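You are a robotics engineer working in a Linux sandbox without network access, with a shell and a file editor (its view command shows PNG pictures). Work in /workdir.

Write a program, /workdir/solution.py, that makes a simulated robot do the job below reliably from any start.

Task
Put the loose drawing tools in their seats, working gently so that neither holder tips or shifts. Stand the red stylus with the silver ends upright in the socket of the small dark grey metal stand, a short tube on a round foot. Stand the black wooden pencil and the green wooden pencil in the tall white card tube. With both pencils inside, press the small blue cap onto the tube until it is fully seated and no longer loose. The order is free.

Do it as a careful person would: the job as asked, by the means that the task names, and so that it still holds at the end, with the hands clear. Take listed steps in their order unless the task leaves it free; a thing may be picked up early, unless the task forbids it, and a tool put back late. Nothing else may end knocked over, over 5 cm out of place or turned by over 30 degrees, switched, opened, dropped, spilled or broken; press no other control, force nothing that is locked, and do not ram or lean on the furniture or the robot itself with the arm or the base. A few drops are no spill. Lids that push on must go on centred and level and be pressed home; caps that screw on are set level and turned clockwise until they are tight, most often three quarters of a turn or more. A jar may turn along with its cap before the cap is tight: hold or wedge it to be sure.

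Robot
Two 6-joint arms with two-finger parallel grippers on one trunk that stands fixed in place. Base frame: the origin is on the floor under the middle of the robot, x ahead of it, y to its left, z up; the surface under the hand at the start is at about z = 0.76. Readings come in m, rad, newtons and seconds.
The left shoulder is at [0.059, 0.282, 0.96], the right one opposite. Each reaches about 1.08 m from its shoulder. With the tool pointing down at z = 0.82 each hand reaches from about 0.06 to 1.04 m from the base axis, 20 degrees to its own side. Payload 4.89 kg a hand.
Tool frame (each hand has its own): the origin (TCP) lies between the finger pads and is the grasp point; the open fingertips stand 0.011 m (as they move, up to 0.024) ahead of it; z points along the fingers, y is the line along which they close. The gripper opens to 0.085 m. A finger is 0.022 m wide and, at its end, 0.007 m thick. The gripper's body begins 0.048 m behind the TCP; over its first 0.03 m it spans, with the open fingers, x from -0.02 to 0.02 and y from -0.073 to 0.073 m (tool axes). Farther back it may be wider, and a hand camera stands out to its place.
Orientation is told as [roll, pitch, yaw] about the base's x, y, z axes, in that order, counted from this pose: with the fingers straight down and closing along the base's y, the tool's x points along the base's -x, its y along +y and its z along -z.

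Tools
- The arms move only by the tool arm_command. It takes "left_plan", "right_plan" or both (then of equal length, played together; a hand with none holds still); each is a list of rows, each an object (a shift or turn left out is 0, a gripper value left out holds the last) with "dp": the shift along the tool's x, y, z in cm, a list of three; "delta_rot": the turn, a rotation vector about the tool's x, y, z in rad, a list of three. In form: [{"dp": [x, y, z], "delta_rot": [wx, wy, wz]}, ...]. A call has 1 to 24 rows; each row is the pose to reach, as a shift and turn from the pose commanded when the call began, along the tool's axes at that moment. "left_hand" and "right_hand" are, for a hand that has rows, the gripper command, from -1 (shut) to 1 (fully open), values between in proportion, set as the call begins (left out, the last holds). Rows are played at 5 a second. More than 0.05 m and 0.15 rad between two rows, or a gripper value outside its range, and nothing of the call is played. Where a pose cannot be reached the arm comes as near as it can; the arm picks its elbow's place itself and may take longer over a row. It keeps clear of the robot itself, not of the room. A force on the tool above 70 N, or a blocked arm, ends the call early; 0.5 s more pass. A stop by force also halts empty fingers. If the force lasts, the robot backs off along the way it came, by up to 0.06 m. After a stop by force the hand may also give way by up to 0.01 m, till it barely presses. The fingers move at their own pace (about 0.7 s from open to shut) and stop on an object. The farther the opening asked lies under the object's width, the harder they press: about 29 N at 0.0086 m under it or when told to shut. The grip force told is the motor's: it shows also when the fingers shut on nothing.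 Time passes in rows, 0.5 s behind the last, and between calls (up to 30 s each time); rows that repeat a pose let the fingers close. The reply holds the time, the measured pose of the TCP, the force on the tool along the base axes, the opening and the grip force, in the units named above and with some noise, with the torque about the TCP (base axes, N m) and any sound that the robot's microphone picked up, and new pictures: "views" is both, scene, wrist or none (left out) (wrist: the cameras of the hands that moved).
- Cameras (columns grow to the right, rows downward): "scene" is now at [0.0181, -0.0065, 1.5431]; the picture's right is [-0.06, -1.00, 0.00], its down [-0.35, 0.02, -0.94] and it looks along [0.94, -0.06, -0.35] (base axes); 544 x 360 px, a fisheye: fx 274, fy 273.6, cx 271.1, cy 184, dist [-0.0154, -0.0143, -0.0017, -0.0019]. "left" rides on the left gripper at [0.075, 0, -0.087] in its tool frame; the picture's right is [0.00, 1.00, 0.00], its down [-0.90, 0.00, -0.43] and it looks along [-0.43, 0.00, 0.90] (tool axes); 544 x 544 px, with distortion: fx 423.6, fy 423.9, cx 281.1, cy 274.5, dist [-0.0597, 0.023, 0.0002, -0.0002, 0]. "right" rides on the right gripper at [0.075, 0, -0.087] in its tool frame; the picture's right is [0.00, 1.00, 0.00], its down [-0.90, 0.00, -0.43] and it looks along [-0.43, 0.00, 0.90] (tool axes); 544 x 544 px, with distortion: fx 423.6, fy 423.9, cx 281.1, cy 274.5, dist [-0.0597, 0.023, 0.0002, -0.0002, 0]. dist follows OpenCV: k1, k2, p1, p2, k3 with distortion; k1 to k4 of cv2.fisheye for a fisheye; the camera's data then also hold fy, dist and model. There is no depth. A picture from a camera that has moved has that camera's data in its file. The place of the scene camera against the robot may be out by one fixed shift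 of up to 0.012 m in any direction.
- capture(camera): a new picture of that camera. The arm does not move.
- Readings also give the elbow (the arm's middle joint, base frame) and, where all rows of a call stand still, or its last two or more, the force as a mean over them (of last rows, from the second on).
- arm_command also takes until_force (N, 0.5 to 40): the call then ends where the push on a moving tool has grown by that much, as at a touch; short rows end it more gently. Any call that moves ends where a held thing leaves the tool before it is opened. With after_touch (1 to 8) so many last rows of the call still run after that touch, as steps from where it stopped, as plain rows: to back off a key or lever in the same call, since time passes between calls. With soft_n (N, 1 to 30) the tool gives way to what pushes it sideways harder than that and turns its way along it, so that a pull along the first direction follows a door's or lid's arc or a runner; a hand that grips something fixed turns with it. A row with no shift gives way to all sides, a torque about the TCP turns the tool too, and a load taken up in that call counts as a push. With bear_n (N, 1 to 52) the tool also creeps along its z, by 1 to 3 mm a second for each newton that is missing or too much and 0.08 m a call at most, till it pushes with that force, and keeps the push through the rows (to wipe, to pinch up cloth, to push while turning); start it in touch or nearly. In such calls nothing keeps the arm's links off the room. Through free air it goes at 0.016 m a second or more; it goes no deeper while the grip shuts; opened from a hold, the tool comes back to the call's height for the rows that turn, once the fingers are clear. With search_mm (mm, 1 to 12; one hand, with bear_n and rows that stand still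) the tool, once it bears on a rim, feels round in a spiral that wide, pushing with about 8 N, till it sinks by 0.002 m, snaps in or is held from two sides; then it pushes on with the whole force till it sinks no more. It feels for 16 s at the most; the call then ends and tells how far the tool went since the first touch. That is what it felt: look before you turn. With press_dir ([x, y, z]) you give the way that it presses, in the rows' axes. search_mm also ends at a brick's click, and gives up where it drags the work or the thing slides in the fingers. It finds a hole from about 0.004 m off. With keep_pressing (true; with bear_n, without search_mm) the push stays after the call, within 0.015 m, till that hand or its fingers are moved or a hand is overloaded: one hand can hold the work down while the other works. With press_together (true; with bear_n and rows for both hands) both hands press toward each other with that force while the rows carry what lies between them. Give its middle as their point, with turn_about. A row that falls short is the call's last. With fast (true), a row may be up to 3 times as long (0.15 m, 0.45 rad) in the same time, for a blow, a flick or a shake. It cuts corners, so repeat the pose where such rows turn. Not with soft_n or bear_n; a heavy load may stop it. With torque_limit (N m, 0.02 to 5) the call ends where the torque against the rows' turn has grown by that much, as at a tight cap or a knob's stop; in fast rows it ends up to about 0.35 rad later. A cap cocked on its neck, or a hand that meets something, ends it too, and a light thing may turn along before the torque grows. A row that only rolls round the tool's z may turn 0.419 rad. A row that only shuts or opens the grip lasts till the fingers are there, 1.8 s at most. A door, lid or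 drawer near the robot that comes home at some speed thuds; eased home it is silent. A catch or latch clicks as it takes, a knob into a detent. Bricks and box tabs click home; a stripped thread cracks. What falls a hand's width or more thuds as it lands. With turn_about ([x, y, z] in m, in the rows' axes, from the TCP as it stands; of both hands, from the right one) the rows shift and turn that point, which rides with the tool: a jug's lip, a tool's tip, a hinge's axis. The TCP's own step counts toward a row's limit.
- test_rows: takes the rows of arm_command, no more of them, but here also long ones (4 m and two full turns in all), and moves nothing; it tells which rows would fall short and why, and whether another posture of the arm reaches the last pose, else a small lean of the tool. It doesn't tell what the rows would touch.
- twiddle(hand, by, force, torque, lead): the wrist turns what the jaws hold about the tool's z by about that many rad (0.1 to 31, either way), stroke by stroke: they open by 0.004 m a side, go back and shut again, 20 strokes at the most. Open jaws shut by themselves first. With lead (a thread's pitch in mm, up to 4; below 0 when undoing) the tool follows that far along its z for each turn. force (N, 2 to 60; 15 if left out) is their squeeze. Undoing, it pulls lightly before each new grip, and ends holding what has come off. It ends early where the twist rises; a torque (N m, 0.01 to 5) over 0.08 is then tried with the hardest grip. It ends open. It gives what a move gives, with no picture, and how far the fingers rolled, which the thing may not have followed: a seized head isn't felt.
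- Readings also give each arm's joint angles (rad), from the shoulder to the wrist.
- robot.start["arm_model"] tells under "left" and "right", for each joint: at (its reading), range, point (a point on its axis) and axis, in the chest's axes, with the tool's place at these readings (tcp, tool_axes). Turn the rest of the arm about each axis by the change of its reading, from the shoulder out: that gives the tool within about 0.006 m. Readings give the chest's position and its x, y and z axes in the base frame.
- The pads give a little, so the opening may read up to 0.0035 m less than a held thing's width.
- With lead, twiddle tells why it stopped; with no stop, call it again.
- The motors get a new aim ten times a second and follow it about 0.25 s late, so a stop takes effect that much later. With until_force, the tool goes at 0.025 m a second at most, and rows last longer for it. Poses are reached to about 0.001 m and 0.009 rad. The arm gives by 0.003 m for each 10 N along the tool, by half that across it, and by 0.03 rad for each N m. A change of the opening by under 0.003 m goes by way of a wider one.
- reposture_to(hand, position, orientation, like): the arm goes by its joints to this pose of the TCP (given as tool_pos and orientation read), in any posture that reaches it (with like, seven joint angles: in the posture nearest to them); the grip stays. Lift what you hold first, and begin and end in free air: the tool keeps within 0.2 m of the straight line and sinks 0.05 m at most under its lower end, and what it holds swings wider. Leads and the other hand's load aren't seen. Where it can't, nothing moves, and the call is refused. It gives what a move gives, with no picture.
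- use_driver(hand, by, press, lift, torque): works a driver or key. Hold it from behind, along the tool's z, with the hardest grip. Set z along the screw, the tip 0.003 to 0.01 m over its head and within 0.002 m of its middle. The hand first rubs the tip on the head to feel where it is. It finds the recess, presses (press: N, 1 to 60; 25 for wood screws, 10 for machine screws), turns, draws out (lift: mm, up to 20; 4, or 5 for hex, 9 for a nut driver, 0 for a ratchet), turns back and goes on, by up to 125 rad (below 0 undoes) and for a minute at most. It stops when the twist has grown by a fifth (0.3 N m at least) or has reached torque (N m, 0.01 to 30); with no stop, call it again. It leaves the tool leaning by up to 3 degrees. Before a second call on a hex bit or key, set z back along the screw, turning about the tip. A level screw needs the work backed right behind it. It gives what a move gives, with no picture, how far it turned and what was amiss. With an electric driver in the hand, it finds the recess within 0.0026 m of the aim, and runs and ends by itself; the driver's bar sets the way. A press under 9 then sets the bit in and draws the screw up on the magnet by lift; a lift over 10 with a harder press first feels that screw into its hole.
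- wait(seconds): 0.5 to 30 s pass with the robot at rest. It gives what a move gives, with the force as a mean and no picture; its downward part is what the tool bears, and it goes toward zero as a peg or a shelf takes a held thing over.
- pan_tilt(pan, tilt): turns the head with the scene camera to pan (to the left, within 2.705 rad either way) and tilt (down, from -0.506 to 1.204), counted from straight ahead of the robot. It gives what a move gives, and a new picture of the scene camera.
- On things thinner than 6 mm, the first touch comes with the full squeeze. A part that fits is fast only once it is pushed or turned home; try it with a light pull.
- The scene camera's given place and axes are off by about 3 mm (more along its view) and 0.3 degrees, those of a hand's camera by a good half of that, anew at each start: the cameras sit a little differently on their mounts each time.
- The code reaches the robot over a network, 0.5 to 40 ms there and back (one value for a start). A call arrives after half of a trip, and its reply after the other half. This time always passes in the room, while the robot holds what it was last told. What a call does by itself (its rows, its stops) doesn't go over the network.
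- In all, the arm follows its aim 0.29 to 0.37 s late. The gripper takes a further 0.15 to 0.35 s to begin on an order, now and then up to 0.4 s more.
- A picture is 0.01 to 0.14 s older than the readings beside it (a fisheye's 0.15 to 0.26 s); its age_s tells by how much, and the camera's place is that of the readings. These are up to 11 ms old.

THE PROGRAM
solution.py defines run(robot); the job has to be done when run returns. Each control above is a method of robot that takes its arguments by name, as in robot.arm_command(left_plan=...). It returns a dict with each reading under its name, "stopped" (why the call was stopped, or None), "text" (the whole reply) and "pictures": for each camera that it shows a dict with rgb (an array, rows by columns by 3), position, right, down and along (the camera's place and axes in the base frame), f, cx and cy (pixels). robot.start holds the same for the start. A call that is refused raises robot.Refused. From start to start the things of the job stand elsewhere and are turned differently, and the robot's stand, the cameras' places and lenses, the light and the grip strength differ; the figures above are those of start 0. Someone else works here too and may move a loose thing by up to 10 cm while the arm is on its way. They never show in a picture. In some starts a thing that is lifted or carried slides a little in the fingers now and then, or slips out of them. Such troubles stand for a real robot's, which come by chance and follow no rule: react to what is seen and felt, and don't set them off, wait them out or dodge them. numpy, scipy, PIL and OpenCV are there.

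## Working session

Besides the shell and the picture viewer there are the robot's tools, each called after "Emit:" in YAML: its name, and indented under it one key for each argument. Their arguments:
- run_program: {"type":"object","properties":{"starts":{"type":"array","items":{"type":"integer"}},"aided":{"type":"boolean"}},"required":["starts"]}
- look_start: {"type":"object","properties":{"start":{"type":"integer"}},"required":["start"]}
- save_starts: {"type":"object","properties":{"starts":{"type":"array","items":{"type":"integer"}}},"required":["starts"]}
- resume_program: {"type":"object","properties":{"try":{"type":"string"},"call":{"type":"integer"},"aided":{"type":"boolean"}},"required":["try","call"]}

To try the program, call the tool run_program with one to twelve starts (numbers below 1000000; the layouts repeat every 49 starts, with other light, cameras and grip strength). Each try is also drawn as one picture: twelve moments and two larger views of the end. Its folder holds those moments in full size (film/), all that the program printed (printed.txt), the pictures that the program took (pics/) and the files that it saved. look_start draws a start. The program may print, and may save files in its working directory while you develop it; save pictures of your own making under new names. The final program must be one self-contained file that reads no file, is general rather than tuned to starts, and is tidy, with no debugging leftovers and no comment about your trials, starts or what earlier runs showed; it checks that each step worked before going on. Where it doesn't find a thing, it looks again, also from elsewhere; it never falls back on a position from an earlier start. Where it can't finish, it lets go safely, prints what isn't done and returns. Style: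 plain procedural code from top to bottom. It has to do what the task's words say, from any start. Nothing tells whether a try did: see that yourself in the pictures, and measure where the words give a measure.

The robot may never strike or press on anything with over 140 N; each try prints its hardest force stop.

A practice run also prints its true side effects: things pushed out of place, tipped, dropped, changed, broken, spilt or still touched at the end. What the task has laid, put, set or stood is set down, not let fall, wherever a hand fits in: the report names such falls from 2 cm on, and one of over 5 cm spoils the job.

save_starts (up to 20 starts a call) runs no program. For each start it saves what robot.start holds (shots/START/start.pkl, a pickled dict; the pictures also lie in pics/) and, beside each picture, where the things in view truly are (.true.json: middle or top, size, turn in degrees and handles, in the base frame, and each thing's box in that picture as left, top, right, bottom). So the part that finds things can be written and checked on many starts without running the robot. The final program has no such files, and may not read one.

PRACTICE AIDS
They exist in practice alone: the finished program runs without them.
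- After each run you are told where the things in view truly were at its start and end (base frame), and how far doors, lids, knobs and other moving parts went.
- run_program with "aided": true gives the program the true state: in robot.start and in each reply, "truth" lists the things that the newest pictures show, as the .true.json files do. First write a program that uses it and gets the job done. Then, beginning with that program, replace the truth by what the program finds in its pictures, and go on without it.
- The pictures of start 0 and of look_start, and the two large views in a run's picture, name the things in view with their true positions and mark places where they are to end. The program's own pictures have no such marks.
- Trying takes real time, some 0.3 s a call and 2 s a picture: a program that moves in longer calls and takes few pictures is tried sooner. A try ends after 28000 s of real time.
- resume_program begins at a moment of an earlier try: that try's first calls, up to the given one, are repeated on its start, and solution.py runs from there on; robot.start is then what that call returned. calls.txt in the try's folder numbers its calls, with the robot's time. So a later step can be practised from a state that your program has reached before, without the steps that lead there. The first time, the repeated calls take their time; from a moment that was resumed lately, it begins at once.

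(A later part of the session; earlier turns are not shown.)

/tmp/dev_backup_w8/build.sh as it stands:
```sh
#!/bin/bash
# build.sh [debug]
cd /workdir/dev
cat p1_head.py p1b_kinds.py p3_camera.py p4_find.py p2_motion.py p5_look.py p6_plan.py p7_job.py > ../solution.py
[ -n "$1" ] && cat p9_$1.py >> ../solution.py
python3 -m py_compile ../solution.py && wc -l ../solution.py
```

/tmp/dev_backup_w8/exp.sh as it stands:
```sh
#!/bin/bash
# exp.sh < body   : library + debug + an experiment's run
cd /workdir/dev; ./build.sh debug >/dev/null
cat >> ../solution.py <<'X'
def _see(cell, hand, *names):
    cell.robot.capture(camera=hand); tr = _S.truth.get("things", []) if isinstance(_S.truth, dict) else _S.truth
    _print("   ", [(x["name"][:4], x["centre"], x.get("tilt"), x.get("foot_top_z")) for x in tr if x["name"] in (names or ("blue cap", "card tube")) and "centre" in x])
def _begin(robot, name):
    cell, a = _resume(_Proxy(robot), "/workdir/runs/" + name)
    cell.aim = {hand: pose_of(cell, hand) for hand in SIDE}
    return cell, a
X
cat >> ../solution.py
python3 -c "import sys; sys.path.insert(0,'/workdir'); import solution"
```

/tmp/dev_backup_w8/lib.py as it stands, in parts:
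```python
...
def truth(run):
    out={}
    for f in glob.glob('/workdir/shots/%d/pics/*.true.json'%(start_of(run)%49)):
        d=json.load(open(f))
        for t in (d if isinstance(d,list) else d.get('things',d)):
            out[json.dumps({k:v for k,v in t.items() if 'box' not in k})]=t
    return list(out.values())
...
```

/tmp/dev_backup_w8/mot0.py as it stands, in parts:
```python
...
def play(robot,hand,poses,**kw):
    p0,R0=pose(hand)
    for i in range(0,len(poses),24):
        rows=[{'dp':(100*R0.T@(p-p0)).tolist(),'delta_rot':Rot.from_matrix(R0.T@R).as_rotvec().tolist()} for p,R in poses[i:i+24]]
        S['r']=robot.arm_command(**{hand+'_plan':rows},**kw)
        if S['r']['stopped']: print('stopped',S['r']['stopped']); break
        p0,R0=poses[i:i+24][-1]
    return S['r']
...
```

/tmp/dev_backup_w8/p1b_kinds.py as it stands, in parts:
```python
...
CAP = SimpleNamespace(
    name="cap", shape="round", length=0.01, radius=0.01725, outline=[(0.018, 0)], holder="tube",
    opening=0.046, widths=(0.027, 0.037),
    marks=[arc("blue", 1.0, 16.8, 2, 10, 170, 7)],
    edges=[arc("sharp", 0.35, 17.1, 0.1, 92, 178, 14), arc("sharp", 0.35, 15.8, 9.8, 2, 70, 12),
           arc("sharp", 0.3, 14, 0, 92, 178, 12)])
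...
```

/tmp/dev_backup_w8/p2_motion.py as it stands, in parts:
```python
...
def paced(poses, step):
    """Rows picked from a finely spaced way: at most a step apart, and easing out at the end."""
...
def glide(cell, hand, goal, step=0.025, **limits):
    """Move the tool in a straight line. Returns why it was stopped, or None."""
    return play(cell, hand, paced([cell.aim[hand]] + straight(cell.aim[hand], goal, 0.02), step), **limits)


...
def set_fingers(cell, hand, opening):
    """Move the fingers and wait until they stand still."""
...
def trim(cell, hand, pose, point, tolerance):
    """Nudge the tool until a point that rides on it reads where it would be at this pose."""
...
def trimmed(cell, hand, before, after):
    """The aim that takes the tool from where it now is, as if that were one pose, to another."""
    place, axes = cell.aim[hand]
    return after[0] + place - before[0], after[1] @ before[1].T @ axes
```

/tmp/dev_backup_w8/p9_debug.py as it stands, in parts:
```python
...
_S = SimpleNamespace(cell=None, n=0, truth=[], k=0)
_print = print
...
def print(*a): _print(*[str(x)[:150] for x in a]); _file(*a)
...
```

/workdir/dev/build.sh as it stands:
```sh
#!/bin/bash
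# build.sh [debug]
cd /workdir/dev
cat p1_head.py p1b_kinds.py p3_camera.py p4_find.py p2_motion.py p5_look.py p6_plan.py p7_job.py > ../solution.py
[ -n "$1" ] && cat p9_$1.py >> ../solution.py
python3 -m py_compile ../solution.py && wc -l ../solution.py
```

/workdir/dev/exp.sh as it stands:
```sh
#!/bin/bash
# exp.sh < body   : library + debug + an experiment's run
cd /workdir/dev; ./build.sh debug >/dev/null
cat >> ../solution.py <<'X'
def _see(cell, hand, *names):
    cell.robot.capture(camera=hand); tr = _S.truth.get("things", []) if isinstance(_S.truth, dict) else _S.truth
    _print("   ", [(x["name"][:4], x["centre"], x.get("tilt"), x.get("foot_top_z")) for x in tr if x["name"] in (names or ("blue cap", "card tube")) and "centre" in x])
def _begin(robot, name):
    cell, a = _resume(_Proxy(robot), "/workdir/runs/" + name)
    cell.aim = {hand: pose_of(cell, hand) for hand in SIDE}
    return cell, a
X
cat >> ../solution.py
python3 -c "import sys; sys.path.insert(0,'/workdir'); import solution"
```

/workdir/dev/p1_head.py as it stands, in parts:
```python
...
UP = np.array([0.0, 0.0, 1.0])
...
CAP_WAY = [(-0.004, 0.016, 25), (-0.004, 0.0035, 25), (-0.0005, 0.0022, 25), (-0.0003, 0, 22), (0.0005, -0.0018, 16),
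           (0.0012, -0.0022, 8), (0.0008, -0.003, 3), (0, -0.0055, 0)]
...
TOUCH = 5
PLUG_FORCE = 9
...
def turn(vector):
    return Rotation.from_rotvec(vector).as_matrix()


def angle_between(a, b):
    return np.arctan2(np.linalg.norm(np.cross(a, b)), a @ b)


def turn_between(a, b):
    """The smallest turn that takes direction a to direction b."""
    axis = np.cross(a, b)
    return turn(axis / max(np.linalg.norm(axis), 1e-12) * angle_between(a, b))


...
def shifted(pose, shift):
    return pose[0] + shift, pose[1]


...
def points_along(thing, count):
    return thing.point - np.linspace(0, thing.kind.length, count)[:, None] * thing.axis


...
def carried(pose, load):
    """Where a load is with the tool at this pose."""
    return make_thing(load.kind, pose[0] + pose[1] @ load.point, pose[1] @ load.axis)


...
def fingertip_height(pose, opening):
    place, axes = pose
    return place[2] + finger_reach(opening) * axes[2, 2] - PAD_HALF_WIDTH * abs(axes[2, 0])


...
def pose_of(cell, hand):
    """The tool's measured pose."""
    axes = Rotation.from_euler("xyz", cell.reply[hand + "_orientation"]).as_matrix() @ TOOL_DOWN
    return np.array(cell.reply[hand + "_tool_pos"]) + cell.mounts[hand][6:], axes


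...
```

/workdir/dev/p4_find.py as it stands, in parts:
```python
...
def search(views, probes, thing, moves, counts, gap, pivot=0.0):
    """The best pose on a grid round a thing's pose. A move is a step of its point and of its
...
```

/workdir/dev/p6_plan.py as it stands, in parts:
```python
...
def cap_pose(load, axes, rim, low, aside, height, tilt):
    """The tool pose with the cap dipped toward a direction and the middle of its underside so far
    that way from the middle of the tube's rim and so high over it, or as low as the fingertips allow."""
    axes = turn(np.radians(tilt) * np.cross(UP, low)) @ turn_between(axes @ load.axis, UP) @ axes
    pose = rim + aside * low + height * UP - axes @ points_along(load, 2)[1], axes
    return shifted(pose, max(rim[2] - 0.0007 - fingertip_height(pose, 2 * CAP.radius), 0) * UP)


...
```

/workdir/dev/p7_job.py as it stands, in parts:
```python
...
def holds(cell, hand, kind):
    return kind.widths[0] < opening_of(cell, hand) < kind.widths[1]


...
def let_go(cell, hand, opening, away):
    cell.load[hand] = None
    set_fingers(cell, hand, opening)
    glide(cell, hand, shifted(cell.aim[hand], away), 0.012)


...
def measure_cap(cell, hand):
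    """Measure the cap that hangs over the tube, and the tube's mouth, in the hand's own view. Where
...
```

```bash
cd /workdir/runs && ls 057_start311102/*.gz; python3 - <<'EOF'
import glob, re, collections
tot = collections.Counter(); per = {}
for f in sorted(glob.glob('/workdir/runs/*/log.txt')):
    run = f.split('/')[-2]
    if int(run[:3]) < 30: continue
    t = open(f).read()
    parts = re.split(r'(?=\[\d+ t=\d+\] PICK )', t)[1:]
    for p in parts:
        name = re.search(r'PICK (black pencil|green pencil|cap|stylus)', p).group(1).split()[-1]
        if "isn't where" in p or 'came to rest' in p: continue
        lay = 'LAY' in p.split('Trouble')[0]
        cost = float(re.search(r'cost ([\d.]+)', p).group(1))
        picked = 'picked w=' in p
        lost = "don't hold" in p or 'left the tool' in p
        key = name + (' relay' if lay else '')
        tot[key, 'n'] += 1
        if lost: tot[key, 'lift' if not picked else 'carry'] += 1
        per.setdefault(run, []).append(name[0].upper() if lost else name[0])
for k in sorted({k for k, _ in tot}): print(k, {w: tot[k, w] for w in ('n', 'lift', 'carry')})
print(len(per)); print(' '.join(r[:3] + ':' + r[9:] + '=' + ''.join(v) for r, v in per.items() if any(c.isupper() for c in v)))
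EOF
```

```text
057_start311102/case_118_cap.gz
057_start311102/case_153_rod.gz
057_start311102/case_52_rod.gz
057_start311102/case_96_rod.gz
057_start311102/state_107_cap.gz
057_start311102/state_118_insert.gz
057_start311102/state_139_stylus.gz
057_start311102/state_30_black.gz
057_start311102/state_62_green.gz
cap {'n': 88, 'lift': 3, 'carry': 9}
cap relay {'n': 4, 'lift': 0, 'carry': 0}
pencil {'n': 190, 'lift': 38, 'carry': 9}
pencil relay {'n': 34, 'lift': 0, 'carry': 3}
stylus {'n': 69, 'lift': 3, 'carry': 1}
stylus relay {'n': 19, 'lift': 0, 'carry': 1}
71
030:11=pPpcs 030:12=pPpCCCscCc 030:14=pPpccs 030:17=Ppss 030:18=ppCcCccsCcccC 031:15=PpPppc 031:17=PpPppc 031:5=PppPpc 032:18=Pppcs 033:17=PpPPpcSSSss 033:19=Ppppcs 033:21=pPpppcs 033:24=PpppcSss 033:26=ppcSs 033:28=pPppCcs 043:49=Pppcs 043:51=PPppcs 043:52=ppPpcs 043:56=Pppcs 043:58=Pppppcss 043:64=Pppcs 048:65=PpPPPpPPPpcs 048:68=pPpcs 048:70=pPppppcs 051:43=pPpPpCcCcccs 051:92=pPppcs 054:105=Pppcs 054:117=PppCcs 054:119=ppPppcs 057:311102=PpPPpcs 057:377765=ppPPpPpcs 057:459186=PPppcs 057:478025=Pppcs 057:945678=Pppcss
```

```bash
cd /workdir/dev && cat > e_step.sh <<'XX'
#!/bin/bash
# e_step.sh state
./exp.sh <<X
def run(robot):
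    cell, (hand, rim, axes, low) = _begin(robot, "$1")
    load = cell.load[hand]
    def see(tag):
        cell.robot.capture(camera=hand); tr = _S.truth.get("things", []) if isinstance(_S.truth, dict) else _S.truth
        t = {x["name"]: x for x in tr}
        out = []
        for n in ("pencil tube", "card tube", "blue cap"):
            if n in t:
                c = np.array(t[n].get("centre") or t[n].get("top")); d = 1000 * (c - rim)
                out.append("%s %.1f %.1f z%.1f t%s" % (n[:4], d @ low, d @ np.cross(UP, low), d[2], t[n].get("tilt")))
        p = pose_of(cell, hand); b = 1000 * (points_along(carried(p, load), 2)[1] - rim)
        _print(tag, "| est %.1f z%.1f tips %.1f |" % (b @ low, b[2], 1000 * (fingertip_height(p, 0.0345) - 0.96)), " ; ".join(out), cell.reply[hand + "_force"])
    high, dipped, *steps = (cap_pose(load, axes, rim, low, *step) for step in CAP_WAY)
    glide(cell, hand, high, 0.008); trim(cell, hand, high, load.point, 0.0008); see("high")
    glide(cell, hand, trimmed(cell, hand, high, dipped), 0.002, until_force=TOUCH)
    trim(cell, hand, dipped, load.point, 0.0008); see("dip")
    way = [cell.aim[hand]] + [trimmed(cell, hand, dipped, step) for step in steps]
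    for i, row in enumerate(paced(way, 0.0014)):
        play(cell, hand, [row]); see("%d %.0fdeg" % (i, np.degrees(angle_between(row[1] @ load.axis, UP))))
    set_fingers(cell, hand, CAP.opening); see("open")
X
XX
chmod +x e_step.sh && ./e_step.sh 057_start311102/state_118_insert.gz; sed -n '116,122p' ../runs/057_start311102/calls.txt; python3 - <<'EOF'
import gzip,pickle,glob,json
print(json.dumps([t for t in json.load(open(glob.glob('/workdir/shots/0/pics/*scene*.true.json')[0])) if 0] ))
EOF
```

```text
116 289.0 s arm_command
117 295.2 s arm_command
118 295.2 s capture
119 299.5 s arm_command
120 301.6 s arm_command
121 306.0 s arm_command
122 308.3 s arm_command
[]
```

Emit:
resume_program:
  try: "057_start311102"
  call: 118
  aided: true

```text
start 311102: the program ran to its end; ended at 320 s after 45 calls; force stops 0; side effects: none; picture: runs/058_start311102/film.png
truly, at the start (base frame, m): stylus middle [0.733, -0.081, 0.765], turned -105.0 degrees; stylus stand top [0.965, 0.13, 0.768], turned 4.0 degrees; drawing pencil middle [0.875, 0.205, 0.764], turned -64.0 degrees; pencil tube top [0.544, -0.41, 0.764], turned -89.0 degrees; drawing pencil middle [0.643, 0.226, 0.764], turned 79.0 degrees; card tube middle [0.544, -0.41, 0.86], turned -89.0 degrees; blue cap middle [0.62, -0.25, 0.765], turned -90.0 degrees
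truly, at the end (base frame, m): stylus middle [0.733, -0.081, 0.765], turned -105.0 degrees; stylus stand top [0.965, 0.13, 0.768], turned 4.0 degrees; drawing pencil middle [0.546, -0.403, 0.85], turned -108.0 degrees; pencil tube top [0.544, -0.41, 0.764], turned -90.0 degrees; drawing pencil middle [0.543, -0.414, 0.85], turned 3.0 degrees; card tube middle [0.544, -0.41, 0.86], turned -90.0 degrees; blue cap middle [0.544, -0.409, 0.958], turned 1.0 degrees; computer mouse middle [0.875, -0.41, 0.779], turned 6.0 degrees
truly, parts that move: left ctrl key slides from 0 (shut) to 1 (open) mm: -0 at the start, -0 to -0 on the way, -0 at the end; fn key slides from 0 (shut) to 1 (open) mm: -0 at the start, -0 to -0 on the way, -0 at the end; left shift key slides from 0 (shut) to 1 (open) mm: -0 at the start, -0 to -0 on the way, -0 at the end; left alt key slides from 0 (shut) to 1 (open) mm: -0 at the start, -0 to -0 on the way, -0 at the end; trackpad slides from 0 (shut) to 1 (open) mm: -0 at the start, -0 to -0 on the way, -0 at the end
.0, -0.7, -0.5]
1 25deg | est -2.9 z3.1 tips 4.8 | penc 0.3 1.2 z-196.0 tNone ; card 0.3 1.2 z-100.0 t0 ; blue -2.5 -0.3 z9.0 t26 [0.6, -0.3, 0.4]
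2 25deg | est -1.2 z3.1 tips 4.8 | penc 0.3 1.2 z-196.0 tNone ; card 0.3 1.2 z-100.0 t0 ; blue -1.1 -0.3 z9.0 t26 [0.6, -0.6, -0.3]
3 24deg | est -0.5 z1.8 tips 3.5 | penc 0.3 1.2 z-196.0 tNone ; card 0.3 1.2 z-100.0 t0 ; blue -1.1 -0.3 z8.0 t25 [-0.5, -0.3, 0.3]
4 22deg | est -0.5 z-0.5 tips 1.4 | penc 0.3 1.2 z-196.0 tNone ; card 0.3 1.2 z-100.0 t0 ; blue -1.1 1.2 z5.0 t23 [0.6, -0.7, -0.3]
5 21deg | est -0.9 z-0.3 tips 1.6 | penc 0.3 1.2 z-196.0 tNone ; card 0.3 1.2 z-100.0 t0 ; blue -1.8 0.4 z5.0 t21 [-0.4, -0.7, 0.1]
6 19deg | est -0.3 z-1.2 tips 0.8 | penc 0.3 1.2 z-196.0 tNone ; card 0.3 1.2 z-100.0 t0 ; blue -1.1 -0.3 z5.0 t20 [0.5, 0.3, -0.2]
7 17deg | est 0.3 z-1.4 tips 0.6 | penc 0.3 1.2 z-196.0 tNone ; card 0.3 1.2 z-100.0 t0 ; blue -0.4 0.4 z4.0 t18 [-0.8, 0.3, 0.1]
8 16deg | est 0.8 z-1.4 tips 0.6 | penc 0.3 1.2 z-196.0 tNone ; card 0.3 1.2 z-100.0 t0 ; blue -0.4 0.4 z4.0 t16 [-0.4, -0.5, -0.3]
9 14deg | est 1.5 z-1.6 tips 0.4 | penc 0.3 1.2 z-196.0 tNone ; card 0.3 1.2 z-100.0 t0 ; blue 0.3 -0.3 z4.0 t15 [0.2, 0.0, 0.4]
10 13deg | est 1.4 z-1.7 tips 0.3 | penc 0.3 1.2 z-196.0 tNone ; card -0.4 0.4 z-100.0 t0 ; blue -0.4 0.4 z4.0 t13 [-1.0, 0.5, 0.7]
11 11deg | est 2.0 z-2.2 tips -0.1 | penc 0.3 1.2 z-196.0 tNone ; card 0.3 1.2 z-100.0 t0 ; blue 0.3 -0.3 z3.0 t12 [0.0, 0.1, 1.5]
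12 9deg | est 1.8 z-2.1 tips 0.0 | penc 0.3 1.2 z-196.0 tNone ; card -0.4 0.4 z-100.0 t0 ; blue 0.3 -0.3 z3.0 t10 [-0.3, 1.4, 0.8]
13 8deg | est 2.1 z-1.8 tips 0.4 | penc 0.3 1.2 z-196.0 tNone ; card 0.3 -0.3 z-100.0 t0 ; blue 0.3 -0.3 z3.0 t8 [-0.2, 0.2, 0.6]
14 6deg | est 1.7 z-2.2 tips -0.0 | penc 0.3 1.2 z-196.0 tNone ; card -0.4 0.4 z-100.0 t0 ; blue -0.4 0.4 z3.0 t7 [0.1, -0.7, 1.2]
15 5deg | est 1.2 z-1.9 tips 0.3 | penc 0.3 1.2 z-196.0 tNone ; card -0.4 0.4 z-100.0 t1 ; blue -1.1 -0.3 z3.0 t5 [0.4, 0.6, 1.1]
16 3deg | est 1.5 z-2.3 tips -0.1 | penc 0.3 1.2 z-196.0 tNone ; card -0.4 0.4 z-100.0 t0 ; blue -0.4 0.4 z3.0 t4 [0.1, 0.2, 2.5]
17 1deg | est 1.2 z-2.2 tips 0.0 | penc 0.3 1.2 z-196.0 tNone ; card -0.4 0.4 z-100.0 t1 ; blue -1.1 -0.3 z3.0 t2 [0.6, 0.7, 0.2]
18 0deg | est 0.4 z-2.6 tips -0.3 | penc 0.3 1.2 z-196.0 tNone ; card -0.4 0.4 z-100.0 t1 ; blue -1.8 0.4 z2.0 t1 [0.2, -0.7, 1.8]
open | est 0.5 z-2.5 tips -0.2 | penc 0.3 1.2 z-196.0 tNone ; card 0.3 1.2 z-100.0 t0 ; blue 1.1 0.4 z-2.0 t0 [0.6, 0.7, 0.0]
```

```bash
cd /workdir/dev && cat > e_cont.sh <<'XX'
#!/bin/bash
# e_cont.sh state "cuts" [extra code]
./exp.sh <<X
$3
def run(robot):
    cell, (hand, rim, axes, low) = _begin(robot, "$1")
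    load = cell.load[hand]
    def see(tag):
        cell.robot.capture(camera=hand); tr = _S.truth.get("things", []) if isinstance(_S.truth, dict) else _S.truth
        t = {x["name"]: x for x in tr}
        out = []
        for n in ("pencil tube", "card tube", "blue cap"):
            if n in t:
                c = np.array(t[n].get("centre") or t[n].get("top")); d = 1000 * (c - rim)
                out.append("%s %.1f %.1f z%.0f t%s" % (n[:4], d @ low, d @ np.cross(UP, low), d[2], t[n].get("tilt")))
        p = pose_of(cell, hand); b = 1000 * (points_along(carried(p, load), 2)[1] - rim)
        _print(tag, "| est %.1f z%.1f tips %.1f |" % (b @ low, b[2], 1000 * (fingertip_height(p, 0.0345) - 0.96)), " ; ".join(out), cell.reply[hand + "_force"][2])
    high, dipped, *steps = (cap_pose(load, axes, rim, low, *step) for step in CAP_WAY)
    glide(cell, hand, high, 0.008); trim(cell, hand, high, load.point, 0.0008)
    glide(cell, hand, trimmed(cell, hand, high, dipped), 0.002, until_force=TOUCH)
    trim(cell, hand, dipped, load.point, 0.0008); see("dip")
    way = [cell.aim[hand]] + [trimmed(cell, hand, dipped, step) for step in steps]
    rows = paced(way, 0.0014); cuts = [0, *$2, len(rows)]
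    for a, b in zip(cuts, cuts[1:]):
        play(cell, hand, rows[a:b], until_force=PLUG_FORCE); see("%d %.0fdeg" % (b, np.degrees(angle_between(rows[b - 1][1] @ load.axis, UP))))
    set_fingers(cell, hand, CAP.opening); see("open")
    glide(cell, hand, shifted(cell.aim[hand], 0.03 * UP), 0.012); see("up")
X
XX
chmod +x e_cont.sh && ./e_cont.sh 057_start311102/state_118_insert.gz "[]"
```

```text
(no output)
```

Emit:
resume_program:
  try: "057_start311102"
  call: 118
  aided: true

```text
start 311102: the program ran to its end; ended at 311 s after 11 calls; force stops 0; side effects: none; picture: runs/059_start311102/film.png
truly, at the start (base frame, m): stylus middle [0.733, -0.081, 0.765], turned -105.0 degrees; stylus stand top [0.965, 0.13, 0.768], turned 4.0 degrees; drawing pencil middle [0.875, 0.205, 0.764], turned -64.0 degrees; pencil tube top [0.544, -0.41, 0.764], turned -89.0 degrees; drawing pencil middle [0.643, 0.226, 0.764], turned 79.0 degrees; card tube middle [0.544, -0.41, 0.86], turned -89.0 degrees; blue cap middle [0.62, -0.25, 0.765], turned -90.0 degrees
truly, at the end (base frame, m): stylus middle [0.733, -0.081, 0.765], turned -105.0 degrees; stylus stand top [0.965, 0.13, 0.768], turned 4.0 degrees; pencil tube top [0.544, -0.409, 0.764], turned -89.0 degrees; card tube middle [0.544, -0.409, 0.86], turned -89.0 degrees; blue cap middle [0.544, -0.408, 0.958], turned 1.0 degrees; computer mouse middle [0.875, -0.41, 0.779], turned 6.0 degrees
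dip | est -4.3 z3.5 tips 5.3 | penc 0.3 1.2 z-196 tNone ; card 0.3 1.2 z-100 t0 ; blue -3.2 0.4 z9 t26 0.0
19 0deg | est 0.7 z-2.6 tips -0.3 | penc 1.1 0.4 z-196 tNone ; card -0.4 0.4 z-100 t1 ; blue -1.1 1.2 z2 t1 0.1
open | est 0.9 z-2.5 tips -0.2 | penc 1.1 0.4 z-196 tNone ; card 1.1 0.4 z-100 t0 ; blue 1.8 -0.3 z-2 t0 -0.6
up | est 0.3 z26.4 tips 28.7 | penc 1.1 0.4 z-196 tNone ; card 1.1 0.4 z-100 t0 ; blue 1.8 -0.3 z-2 t0 -0.1
```

```bash
cd /workdir/runs && python3 - <<'EOF'
import glob, re, numpy as np
num = r'[-+]?\d*\.?\d+(?:e[-+]?\d+)?'
vec = lambda s: np.array([float(x) for x in re.findall(num, s)])
rows = {'pencil': [], 'stylus': [], 'cap': []}
for f in sorted(glob.glob('/workdir/runs/*/log.txt')):
    run = f.split('/')[-2]
    if int(run[:3]) < 43: continue
    for p in re.split(r'(?=\[\d+ t=\d+\] PICK )', open(f).read())[1:]:
        name = re.search(r'PICK (black pencil|green pencil|cap|stylus)', p).group(1).split()[-1]
        m = re.search(r'held (?:rod|cap) .*\| load (\[.*?\]) (\[.*?\]) was (\[.*?\]) (\[.*?\])', p)
        if m:
            p1, a1, p0, a0 = map(vec, m.groups())
            ang = np.degrees(np.arctan2(np.cross(a0, a1)[1], a0 @ a1))
            w = re.findall(r'(?:picked w=|over .* w )(' + num + ')', p)
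            rows[name].append((run[:3] + ':' + run[9:], 1000 * (p1 - p0) @ a0, ang, w))
for k, v in rows.items():
    a = np.array([(x[1], x[2]) for x in v])
    print(k, len(v), 'median', np.median(a, 0).round(1), 'mad', np.median(np.abs(a - np.median(a, 0)), 0).round(1))
    print('   ', ' | '.join('%s %.0fmm %.0f° %s' % (x[0], x[1], x[2], '/'.join(y[-2:] for y in x[3][:2])) for x in v if abs(x[1]) > 2.5 or abs(x[2]) > 3))
EOF
grep -h -B3 -A0 "STOP pick" 057_start{311102,459186,377765}/moves.txt | sed 's/  */ /g' | cut -c1-150 | tail -12;  grep -E "^(11[6-9]|120|8[89]|9[01]) " 057_start377765/moves.txt | sed 's/  */ /g' | cut -c1-150
```

```text
pencil 82 median [ 0.1 -0.1] mad [0.8 0.2]
    043:52 4mm -1° 77/77 | 048:59 2mm -3° 78/78 | 048:65 3mm -0° 76/76
stylus 41 median [ 0.6 -0.3] mad [0.7 0.2]
    043:58 4mm -1° 92/92
cap 41 median [ 0.  -0.7] mad [0.5 0.7]
    043:53 -1mm -5° 43/43 | 043:63 1mm -3° 44/38 | 048:60 -1mm -5° 44/44 | 051:46 -1mm -4° 45/45
88 left 18 pos [ 0.6846 -0.04 0.7832] err [-1. -0.3 -0.1] rot 0.003 F [-0.9, 0.2, 0.5] w 0.0284 STOP glide
89 left 5 pos [ 0.6844 -0.039 0.7835] err [-1.2 0.7 -0. ] rot 0.003 F [-1.1, 0.1, 0.7] w 0.0002 set_fingers
90 left 1 pos [ 0.6844 -0.039 0.7835] err [-1.2 0.7 -0. ] rot 0.003 F [-0.4, 0.3, 1.0] w 0.0002 set_fingers
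91 left 5 pos [ 0.6845 -0.039 0.7839] err [-1.1 0.7 0.4] rot 0.003 F [-0.5, -0.3, 1.5] w 0.0123 set_fingers
116 left 17 pos [0.6841 0.1312 0.7833] err [0.1 0.4 0.2] rot 0.006 F [-0.4, -0.3, 0.1] w 0.0285 STOP glide
117 left 5 pos [0.6832 0.1312 0.7839] err [-0.8 0.4 0.7] rot 0.006 F [0.1, -0.4, 1.9] w 0.0076 set_fingers
118 left 1 pos [0.6832 0.1312 0.7839] err [-0.8 0.4 0.7] rot 0.004 F [-0.7, 0.4, 2.3] w 0.0076 set_fingers
119 left 10 pos [0.6834 0.1309 0.8536] err [-0.6 0.1 0.4] rot 0.006 F [-1.4, -0.1, 0.4] w 0.0 glide
120 left 10 pos [ 0.6477 -0.0108 1.0699] err [-0.8 -1.3 1.8] rot 0.002 F [0.7, 0.1, 0.8] w 0.0847 travel
```

```bash
cd /workdir/dev && cat > e_rep.sh <<'XX'
#!/bin/bash
# e_rep.sh state "ways" rounds
./exp.sh <<X
OLD = [(*s, -0.0007) for s in CAP_WAY]
WAYS = {"old": OLD,
        "A": [(*s, 0.0008) for s in CAP_WAY[:-1]] + [(0.0004, -0.003, 0, 0.0008), (0, -0.0055, 0, -0.0007)],
        "B": [(*s, 0.0003) for s in CAP_WAY[:-1]] + [(0.0004, -0.0055, 0, -0.0004)],
        "C": [(*s, -0.0007) for s in CAP_WAY[:4]] + [(0, -0.0018, 16, 0.0003), (0.0005, -0.0022, 8, 0.0003), (0.0005, -0.003, 3, 0.0003), (0.0003, -0.0055, 0, -0.0004)]}
def cap_pose2(load, axes, rim, low, aside, height, tilt, floor):
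    axes = turn(np.radians(tilt) * np.cross(UP, low)) @ turn_between(axes @ load.axis, UP) @ axes
    pose = rim + aside * low + height * UP - axes @ points_along(load, 2)[1], axes
    return shifted(pose, max(rim[2] + floor - fingertip_height(pose, 2 * CAP.radius), 0) * UP)
def truth(cell, hand):
    cell.robot.capture(camera=hand); tr = _S.truth.get("things", []) if isinstance(_S.truth, dict) else _S.truth
    return {x["name"]: (np.array(x.get("centre") or x.get("top")), x.get("tilt")) for x in tr if x.get("centre") or x.get("top")}
def run(robot):
    cell, (hand, rim, axes, low) = _begin(robot, "$1")
    home, nominal = cell.aim[hand], cell.load[hand]
    res = {w: [] for w in $2}
    for k in range($3):
        for w in $2:
            cell.load[hand] = nominal
            tube = cell.things["tube"].point
            glide(cell, hand, shifted(home, (tube - rim) * [1, 1, 0]), 0.012)
            if not holds(cell, hand, CAP): _print("lost"); break
            measure_cap(cell, hand); load, r = cell.load[hand], cell.things["tube"].point
            before = truth(cell, hand)["card tube"][0]
            high, dipped, *steps = (cap_pose2(load, axes, r, low, *step) for step in WAYS[w])
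            glide(cell, hand, high, 0.008); trim(cell, hand, high, load.point, 0.0008)
            if glide(cell, hand, trimmed(cell, hand, high, dipped), 0.002, until_force=TOUCH):
                res[w].append("rim")
            else:
                trim(cell, hand, dipped, load.point, 0.0008)
                s = play(cell, hand, paced([cell.aim[hand]] + [trimmed(cell, hand, dipped, step) for step in steps], 0.0014), until_force=PLUG_FORCE)
                f = cell.reply[hand + "_force"][2]; z = 1000 * (truth(cell, hand)["blue cap"][0][2] - 0.96)
                glide(cell, hand, shifted(cell.aim[hand], 0.02 * UP), 0.003)
                d = 1000 * (truth(cell, hand)["card tube"][0] - before)
                res[w].append("%.0f(z%.0f F%.0f%s)" % (np.hypot(*d[:2]), z, f, "S" if s else ""))
        else: continue
        break
    for w, v in res.items(): _print(w, " ".join(v))
X
XX
chmod +x e_rep.sh && ./e_rep.sh 057_start311102/state_118_insert.gz "['old','A','B','C']" 6; ls ../runs/057_*/*insert.gz ../runs/054_*/*insert.gz; for d in ../runs/057_* ../runs/054_*; do echo $d $(grep "PICK cap" $d/log.txt | tail -1 | sed 's/.*z \[/[/'); done
```

```text
../runs/054_start105/state_103_insert.gz
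../runs/054_start111/state_104_insert.gz
../runs/054_start117/state_113_insert.gz
../runs/054_start119/state_138_insert.gz
../runs/054_start141/state_109_insert.gz
../runs/054_start95/state_89_insert.gz
../runs/054_start98/state_91_insert.gz
../runs/054_start99/state_89_insert.gz
../runs/057_start259633/state_89_insert.gz
../runs/057_start311102/state_118_insert.gz
../runs/057_start377765/state_158_insert.gz
../runs/057_start459186/state_115_insert.gz
../runs/057_start478025/state_134_insert.gz
../runs/057_start945678/state_102_insert.gz
../runs/057_start259633 [ 0. 0. -1.] cost 0.18
../runs/057_start311102 [-0.26 -0.22 -0.94] cost 1.27
../runs/057_start377765 [ 0. 0. -1.] cost 0.09
../runs/057_start459186 [-0.17 0.3 -0.94] cost 1.71
../runs/057_start478025 [ 0. 0. -1.] cost 0.03
../runs/057_start945678 [ 0. 0. -1.] cost 0.07
../runs/054_start105 [-0.17 0.3 -0.94] cost 1.63
../runs/054_start111 [ 0. 0. -1.] cost 0.03
../runs/054_start117 [ 0.34 0. -0.94] cost 1.07
../runs/054_start119 [ 0. 0. -1.] cost 0.06
../runs/054_start141 [ 0.34 0. -0.94] cost 1.04
../runs/054_start95 [ 0. 0. -1.] cost 0.20
../runs/054_start98 [ 0. 0. -1.] cost 0.07
../runs/054_start99 [-0.26 -0.22 -0.94] cost 1.26
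```

Emit:
resume_program:
  try: "057_start311102"
  call: 118
  aided: true

```text
start 311102: the program crashed; ended at 487 s after 101 calls; force stops 0; side effects: pencil tube was pushed out of place; pencil tube/cap is still touched; picture: runs/060_start311102/film.png
truly, at the start (base frame, m): stylus middle [0.733, -0.081, 0.765], turned -105.0 degrees; stylus stand top [0.965, 0.13, 0.768], turned 4.0 degrees; drawing pencil middle [0.875, 0.205, 0.764], turned -64.0 degrees; pencil tube top [0.544, -0.41, 0.764], turned -89.0 degrees; drawing pencil middle [0.643, 0.226, 0.764], turned 79.0 degrees; card tube middle [0.544, -0.41, 0.86], turned -89.0 degrees; blue cap middle [0.62, -0.25, 0.765], turned -90.0 degrees
truly, at the end (base frame, m): stylus middle [0.733, -0.081, 0.765], turned -105.0 degrees; stylus stand top [0.965, 0.13, 0.768], turned 4.0 degrees; pencil tube top [0.621, -0.316, 0.778], turned -30.0 degrees; card tube middle [0.67, -0.233, 0.778], turned -30.0 degrees; blue cap middle [0.602, -0.379, 1.016], turned 1.0 degrees; computer mouse middle [0.875, -0.41, 0.779], turned 6.0 degrees
Traceback (most recent call last):
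  File "solution.py", line 1705, in run
    measure_cap(cell, hand); load, r = cell.load[hand], cell.things["tube"].point
    ~~~~~~~~~~~^^^^^^^^^^^^
  File "solution.py", line 1375, in measure_cap
    raise Trouble("no view shows the tube")
<run_path>.Trouble: no view shows the tube
```

```bash
cd /workdir/runs/060_start311102 && sed 's/  */ /g' log.txt | grep -E "truth|mouth|stop" | cut -c1-130 | tail -28; sed 's/  */ /g' moves.txt | cut -c1-120 | tail -22
```

```text
 truth blue cap [0.563, -0.427, 1.014] yaw 4.0 tilt 1 [1.009, 1.02]
[12 t=314] mouth right pt [ 0.5606 -0.4228 0.96 ] ax [0. 0. 1.] sc 0.04
 truth card tube [0.563, -0.427, 0.912] yaw -90.0 tilt 0 [0.812, 1.012]
 truth card tube [0.555, -0.4, 0.86] yaw -87.0 tilt 0 [0.76, 0.96]
 truth blue cap [0.581, -0.432, 1.014] yaw 4.0 tilt 0 [1.009, 1.019]
[26 t=345] mouth right pt [ 0.5562 -0.3992 0.96 ] ax [0. 0. 1.] sc 0.46
 truth card tube [0.555, -0.4, 0.86] yaw -87.0 tilt 0 [0.76, 0.96]
 truth blue cap [0.574, -0.417, 1.015] yaw 4.0 tilt 0 [1.009, 1.02]
[36 t=362] mouth right pt [ 0.5564 -0.3995 0.96 ] ax [0. 0. 1.] sc 0.45
 truth card tube [0.555, -0.4, 0.86] yaw -87.0 tilt 0 [0.76, 0.96]
 truth blue cap [0.575, -0.416, 1.014] yaw 3.0 tilt 1 [1.009, 1.02]
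[45 t=377] mouth right pt [ 0.5564 -0.3991 0.96 ] ax [0. 0. 1.] sc 0.43
 truth card tube [0.556, -0.399, 0.86] yaw -87.0 tilt 0 [0.76, 0.96]
 truth blue cap [0.575, -0.417, 1.014] yaw 3.0 tilt 1 [1.009, 1.019]
[56 t=395] mouth right pt [ 0.5566 -0.3986 0.96 ] ax [0. 0. 1.] sc 0.45
 truth card tube [0.583, -0.363, 0.86] yaw -86.0 tilt 0 [0.76, 0.96]
 truth blue cap [0.575, -0.416, 1.014] yaw 3.0 tilt 1 [1.009, 1.019]
[66 t=412] mouth right pt [ 0.5602 -0.4046 0.96 ] ax [0. 0. 1.] sc -0.02
 truth card tube [0.583, -0.363, 0.86] yaw -86.0 tilt 0 [0.76, 0.96]
 truth card tube [0.583, -0.363, 0.86] yaw -86.0 tilt 0 [0.76, 0.96]
 truth blue cap [0.602, -0.379, 1.015] yaw 3.0 tilt 1 [1.009, 1.02]
[82 t=446] mouth right pt [ 0.584 -0.3624 0.96 ] ax [0. 0. 1.] sc 0.46
 truth card tube [0.67, -0.233, 0.778] yaw -30.0 tilt 90 [0.752, 0.805]
 truth blue cap [0.602, -0.379, 1.016] yaw 1.0 tilt 1 [1.01, 1.021]
[93 t=464] mouth right pt [ 0.598 -0.3585 0.96 ] ax [0. 0. 1.] sc -0.00
 truth card tube [0.67, -0.233, 0.778] yaw -30.0 tilt 90 [0.752, 0.805]
 truth card tube [0.67, -0.233, 0.778] yaw -30.0 tilt 90 [0.752, 0.805]
 truth card tube [0.67, -0.233, 0.778] yaw -30.0 tilt 90 [0.752, 0.805]
61 right 20 pos [ 0.5567 -0.399 0.9848] err [-0.2 0.5 0.8] rot 0.003 F [0.0, 0.7, 3.5] w 0.0336 run
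63 right 10 pos [ 0.5565 -0.3988 1.004 ] err [-0.4 0.7 0. ] rot 0.004 F [1.2, 0.5, -0.6] w 0.0336 glide
65 right 7 pos [ 0.5749 -0.4149 1.0368] err [-0.3 0.5 0. ] rot 0.003 F [-0.1, 0.4, 0.7] w 0.0336 glide
68 left 32 pos [ 0.5207 -0.1941 0.9927] err [ 0.1 0.5 -1.1] rot 0.005 F [-0.2, -0.5, -0.1] w 0.0847 travel
71 left 32 pos [0.42 0.6998 1.1998] err [-0. -0.2 -0.2] rot 0.005 F [0.0, 0.9, 0.1] w 0.0847 travel
73 right 12 pos [ 0.5777 -0.3551 1.0003] err [-0.4 1.1 -0.2] rot 0.004 F [0.1, -0.1, -0.6] w 0.0336 glide
74 right 1 pos [ 0.5775 -0.3561 1.0014] err [-0.9 1. 0.8] rot 0.004 F [0.1, 0.1, -0.1] w 0.0336 trim
75 right 1 pos [ 0.5787 -0.3561 1.0005] err [-0.1 1.1 0.6] rot 0.004 F [0.0, -0.5, -0.3] w 0.0336 trim
76 right 7 pos [ 0.5783 -0.3562 0.9882] err [-0.5 1. 0.8] rot 0.004 F [-0.5, 0.8, 0.2] w 0.0336 glide
77 right 19 pos [ 0.5834 -0.361 0.9853] err [-0.4 1.1 1. ] rot 0.007 F [0.0, -0.4, 0.6] w 0.0336 run
79 right 10 pos [ 0.5834 -0.3618 1.0048] err [-0.4 0.3 0.5] rot 0.008 F [-0.2, -1.0, 0.6] w 0.0336 glide
81 right 7 pos [ 0.6024 -0.3782 1.0374] err [0.2 0. 0.6] rot 0.008 F [-0.1, 0.4, 0.0] w 0.0336 glide
84 right 10 pos [ 0.5776 -0.3555 1.0014] err [-1. 1.3 0.6] rot 0.009 F [-0.3, 0.6, -0.4] w 0.0328 glide
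85 right 1 pos [ 0.5786 -0.357 1.0014] err [-0.7 0.9 1.1] rot 0.010 F [-0.4, 0.0, 0.7] w 0.0328 trim
86 right 7 pos [ 0.5787 -0.3562 0.9896] err [-0.6 1.7 1.8] rot 0.010 F [-1.0, 0.6, -0.2] w 0.0328 glide
87 right 1 pos [ 0.5782 -0.3575 0.9875] err [-0.9 0.9 0.8] rot 0.010 F [-0.3, -0.4, -0.5] w 0.0328 trim
88 right 19 pos [ 0.5839 -0.3631 0.9848] err [-0.3 0.5 1.5] rot 0.003 F [0.6, 0.3, 2.5] w 0.0328 run
90 right 10 pos [ 0.5837 -0.362 1.0043] err [-0.5 1.6 1. ] rot 0.005 F [0.6, 0.3, -0.3] w 0.0328 glide
92 right 7 pos [ 0.6025 -0.3783 1.0367] err [-0.1 0.8 -0.1] rot 0.004 F [-0.1, -0.1, 0.0] w 0.0328 glide
95 left 31 pos [ 0.55 -0.158 0.9943] err [1.9 0.3 0.5] rot 0.006 F [0.2, 0.7, -0.4] w 0.0847 travel
98 left 36 pos [ 0.5523 -0.1805 1.1084] err [ 0.1 1.3 -0.4] rot 0.003 F [0.8, 0.6, 0.2] w 0.0847 travel
100 left 10 pos [ 0.616 -0.1812 1.1095] err [0.1 0.6 0.7] rot 0.005 F [0.0, -0.7, -0.5] w 0.0847 travel
```

```bash
cd /workdir/dev && cat > e_rep.sh <<'XX'
#!/bin/bash
# e_rep.sh state "sequence of ways" [offset spread in mm]
./exp.sh <<X
$(cat ways.py)
def cap_pose2(load, axes, rim, low, aside, height, tilt, floor):
    axes = turn(np.radians(tilt) * np.cross(UP, low)) @ turn_between(axes @ load.axis, UP) @ axes
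    pose = rim + aside * low + height * UP - axes @ points_along(load, 2)[1], axes
    return shifted(pose, max(rim[2] + floor - fingertip_height(pose, 2 * CAP.radius), 0) * UP)
def truth(cell, hand):
    cell.robot.capture(camera=hand); tr = _S.truth.get("things", []) if isinstance(_S.truth, dict) else _S.truth
    return {x["name"]: (np.array(x.get("centre") or x.get("top")), x.get("tilt")) for x in tr if x.get("centre") or x.get("top")}
def run(robot):
    cell, (hand, rim, axes, low) = _begin(robot, "$1")
    home, nominal = cell.aim[hand], cell.load[hand]
    res, rng = {}, np.random.default_rng(1)
    for w in $2:
        out = res.setdefault(w, [])
        cell.load[hand] = nominal
        glide(cell, hand, shifted(home, (cell.things["tube"].point - rim) * [1, 1, 0]), 0.012)
        if not holds(cell, hand, CAP): out.append("lost"); break
        measure_cap(cell, hand); load, r = cell.load[hand], cell.things["tube"].point + ${3:-0} * 0.001 * rng.uniform(-1, 1, 3) * [1, 1, 0.5]
        before = truth(cell, hand)["card tube"][0]
        high, dipped, *steps = (cap_pose2(load, axes, r, low, *step) for step in WAYS[w])
        glide(cell, hand, high, 0.008); trim(cell, hand, high, load.point, 0.0008)
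        if glide(cell, hand, trimmed(cell, hand, high, dipped), 0.002, until_force=TOUCH):
            out.append("rim"); glide(cell, hand, shifted(cell.aim[hand], 0.02 * UP), 0.003); continue
        trim(cell, hand, dipped, load.point, 0.0008)
        s = play(cell, hand, paced([cell.aim[hand]] + [trimmed(cell, hand, dipped, step) for step in steps], 0.0014), until_force=PLUG_FORCE)
        f = cell.reply[hand + "_force"][2]; z = 1000 * (truth(cell, hand)["blue cap"][0][2] - 0.96)
        glide(cell, hand, shifted(cell.aim[hand], 0.008 * UP), 0.003)
        d = 1000 * (truth(cell, hand)["card tube"][0] - before)
        out.append("%.0f(z%.0f F%.0f%s)%s" % (np.hypot(*d[:2]), z, f, "S" if s else "", " STUCK" if d[2] > 1.5 else ""))
        if d[2] > 1.5:
            glide(cell, hand, shifted(cell.aim[hand], -0.007 * UP), 0.003); let_go(cell, hand, CAP.opening, 0.03 * UP); break
        glide(cell, hand, shifted(cell.aim[hand], 0.012 * UP), 0.006)
    for w, v in res.items(): _print(w, " ".join(v))
X
XX
cat > ways.py <<'EOF'
WAYS = {"o": [(*s, -0.0007) for s in CAP_WAY],
        "A": [(*s, 0.0008) for s in CAP_WAY[:-1]] + [(0.0004, -0.003, 0, 0.0008), (0, -0.0055, 0, -0.0007)],
        "B": [(*s, 0.0003) for s in CAP_WAY[:-1]] + [(0.0004, -0.0055, 0, -0.0004)],
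        "D": [(*s, 0.0005) for s in CAP_WAY],
        "C": [(*s, -0.0007) for s in CAP_WAY[:4]] + [(0, -0.0018, 16, 0.0003), (0.0005, -0.0022, 8, 0.0003), (0.0005, -0.003, 3, 0.0003), (0.0003, -0.0055, 0, -0.0004)]}
EOF
./e_rep.sh 057_start311102/state_118_insert.gz "'DA' * 5 + 'CB' * 4 + 'o' * 4"
```

```text
(no output)
```

Emit:
resume_program:
  try: "057_start311102"
  call: 118
  aided: true

```text
start 311102: the program ran to its end; ended at 402 s after 65 calls; force stops 0; side effects: pencil tube was pushed out of place; picture: runs/061_start311102/film.png
truly, at the start (base frame, m): stylus middle [0.733, -0.081, 0.765], turned -105.0 degrees; stylus stand top [0.965, 0.13, 0.768], turned 4.0 degrees; drawing pencil middle [0.875, 0.205, 0.764], turned -64.0 degrees; pencil tube top [0.544, -0.41, 0.764], turned -89.0 degrees; drawing pencil middle [0.643, 0.226, 0.764], turned 79.0 degrees; card tube middle [0.544, -0.41, 0.86], turned -89.0 degrees; blue cap middle [0.62, -0.25, 0.765], turned -90.0 degrees
truly, at the end (base frame, m): stylus middle [0.733, -0.081, 0.765], turned -105.0 degrees; stylus stand top [0.965, 0.13, 0.768], turned 4.0 degrees; computer mouse middle [0.875, -0.41, 0.779], turned 6.0 degrees
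D 0(z3 F0) 4(z5 F2) 0(z6 F-1)
A 0(z2 F2) 0(z5 F2) 9(z5 F3) STUCK
```

```bash
cd /workdir/runs/061_start311102 && sed 's/  */ /g' log.txt | grep -E "truth|mouth|stop|held" | sed 's/ax \[0. 0. 1.\]//; s/ was .*//' | cut -c1-150 | tail -28; sed 's/  */ /g' moves.txt | cut -c1-120 | tail -12; ls pics/*.png | tail -8; ls *.png
```

```text
[2 t=297] held cap pt [ 0.5636 -0.4261 1.0199] ax [-0.001 -0.001 1. ] sc 0.52 | load [0.0059 0.0001 0.0159] [-0.344 0. -0.939]
 truth card tube [0.544, -0.41, 0.86] yaw -89.0 tilt 0 [0.76, 0.96]
 truth blue cap [0.563, -0.427, 1.014] yaw 4.0 tilt 1 [1.009, 1.019]
[2 t=297] mouth right pt [ 0.5449 -0.4093 0.96 ]  sc 0.41
[12 t=314] held cap pt [ 0.5626 -0.4262 1.0202] ax [-0.001 -0.001 1. ] sc 0.52 | load [0.0061 0. 0.0159] [-0.344 0. -0.939]
 truth card tube [0.544, -0.41, 0.86] yaw -89.0 tilt 0 [0.76, 0.96]
 truth blue cap [0.563, -0.427, 1.014] yaw 4.0 tilt 1 [1.009, 1.02]
[12 t=314] mouth right pt [ 0.5448 -0.4092 0.96 ]  sc 0.43
[22 t=331] held cap pt [ 0.5629 -0.4248 1.0188] ax [-0.002 -0.005 1. ] sc 0.54 | load [ 0.0057 -0. 0.0163] [-0.344 0. -0.939]
 truth card tube [0.544, -0.41, 0.86] yaw -89.0 tilt 0 [0.76, 0.96]
 truth blue cap [0.562, -0.426, 1.013] yaw 4.0 tilt 1 [1.008, 1.018]
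[22 t=331] mouth right pt [ 0.545 -0.4092 0.96 ]  sc 0.40
[33 t=348] held cap pt [ 0.5624 -0.4244 1.0218] ax [-0.003 -0.003 1. ] sc 0.46 | load [0.0057 0.0001 0.0136] [-0.344 0. -0.939]
 truth card tube [0.542, -0.407, 0.86] yaw -89.0 tilt 0 [0.76, 0.96]
 truth blue cap [0.562, -0.425, 1.016] yaw 1.0 tilt 0 [1.011, 1.021]
[33 t=348] mouth right pt [ 0.5428 -0.4068 0.96 ]  sc 0.43
[43 t=365] held cap pt [ 0.5609 -0.422 1.0215] ax [ 0. -0.004 1. ] sc 0.49 | load [ 0.0058 -0. 0.0143] [-0.344 0. -0.939]
 truth card tube [0.542, -0.407, 0.86] yaw -89.0 tilt 0 [0.76, 0.96]
 truth blue cap [0.56, -0.423, 1.016] yaw 1.0 tilt 0 [1.011, 1.022]
[43 t=365] mouth right pt [ 0.543 -0.4067 0.96 ]  sc 0.42
[53 t=381] held cap pt [ 0.5622 -0.4238 1.0201] ax [-0.005 -0.005 1. ] sc 0.36 | load [0.0043 0.0004 0.0159] [-0.344 0. -0.939]
 truth card tube [0.542, -0.407, 0.86] yaw -89.0 tilt 0 [0.76, 0.96]
 truth blue cap [0.56, -0.423, 1.016] yaw 1.0 tilt 0 [1.011, 1.021]
[53 t=381] mouth right pt [ 0.5429 -0.4066 0.96 ]  sc 0.43
[63 t=397] stop: None | heard: thud, thud, thud right [0.5395, -0.4058, 0.986] F [-0.8, 0.5, 0.1] w 0.0466
49 right 6 pos [ 0.5427 -0.4062 0.9942] err [-0.6 0.8 0.5] rot 0.007 F [-0.7, -0.1, 0.1] w 0.0335 glide
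51 right 6 pos [ 0.5431 -0.4065 1.0051] err [-0.2 0.5 -0.6] rot 0.007 F [0.0, -0.6, -0.8] w 0.0335 glide
52 right 7 pos [ 0.5609 -0.4231 1.0364] err [-0.6 0.4 -0.4] rot 0.006 F [-0.1, 0.9, 0.4] w 0.0335 glide
55 right 10 pos [ 0.5366 -0.4008 0.9994] err [-0.1 0.1 0.1] rot 0.009 F [-0.3, 0.3, 0.2] w 0.0335 glide
56 right 7 pos [ 0.5371 -0.4002 0.987 ] err [0.4 0.7 0.2] rot 0.009 F [-0.1, 0.9, 0.2] w 0.0335 glide
57 right 1 pos [ 0.5369 -0.4012 0.9871] err [0.6 0.3 0.4] rot 0.009 F [-0.7, 0.3, -0.1] w 0.0335 trim
58 right 20 pos [ 0.5407 -0.4061 0.9855] err [-0.6 0.4 1.1] rot 0.008 F [-0.4, -0.3, 3.4] w 0.0335 run
60 right 6 pos [ 0.5415 -0.4063 0.9923] err [ 0.2 0.2 -0.1] rot 0.008 F [0.3, -0.1, 0.0] w 0.0335 glide
62 right 6 pos [ 0.5415 -0.4063 0.9858] err [0.2 0.2 0.4] rot 0.008 F [-0.2, -0.3, -0.9] w 0.0335 glide
63 right 5 pos [ 0.5415 -0.4063 0.9858] err [0.2 0.2 0.4] rot 0.008 F [-0.8, 0.5, 0.1] w 0.0466 set_fingers
64 right 1 pos [ 0.5415 -0.4063 0.9858] err [0.2 0.2 0.4] rot 0.008 F [1.2, 0.5, -0.6] w 0.0466 set_fingers
65 right 6 pos [ 0.542 -0.4063 1.0157] err [0.7 0.2 0.3] rot 0.008 F [0.9, -0.1, 0.1] w 0.0466 glide
pics/195_right.png
pics/196_right.png
pics/200_right.png
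pics/202_right.png
pics/205_right.png
pics/206_right.png
pics/212_right.png
pics/214_right.png
dbg_01_cap.png
dbg_02_cap.png
dbg_03_cap.png
dbg_04_cap.png
dbg_05_cap.png
dbg_06_cap.png
film.png
```

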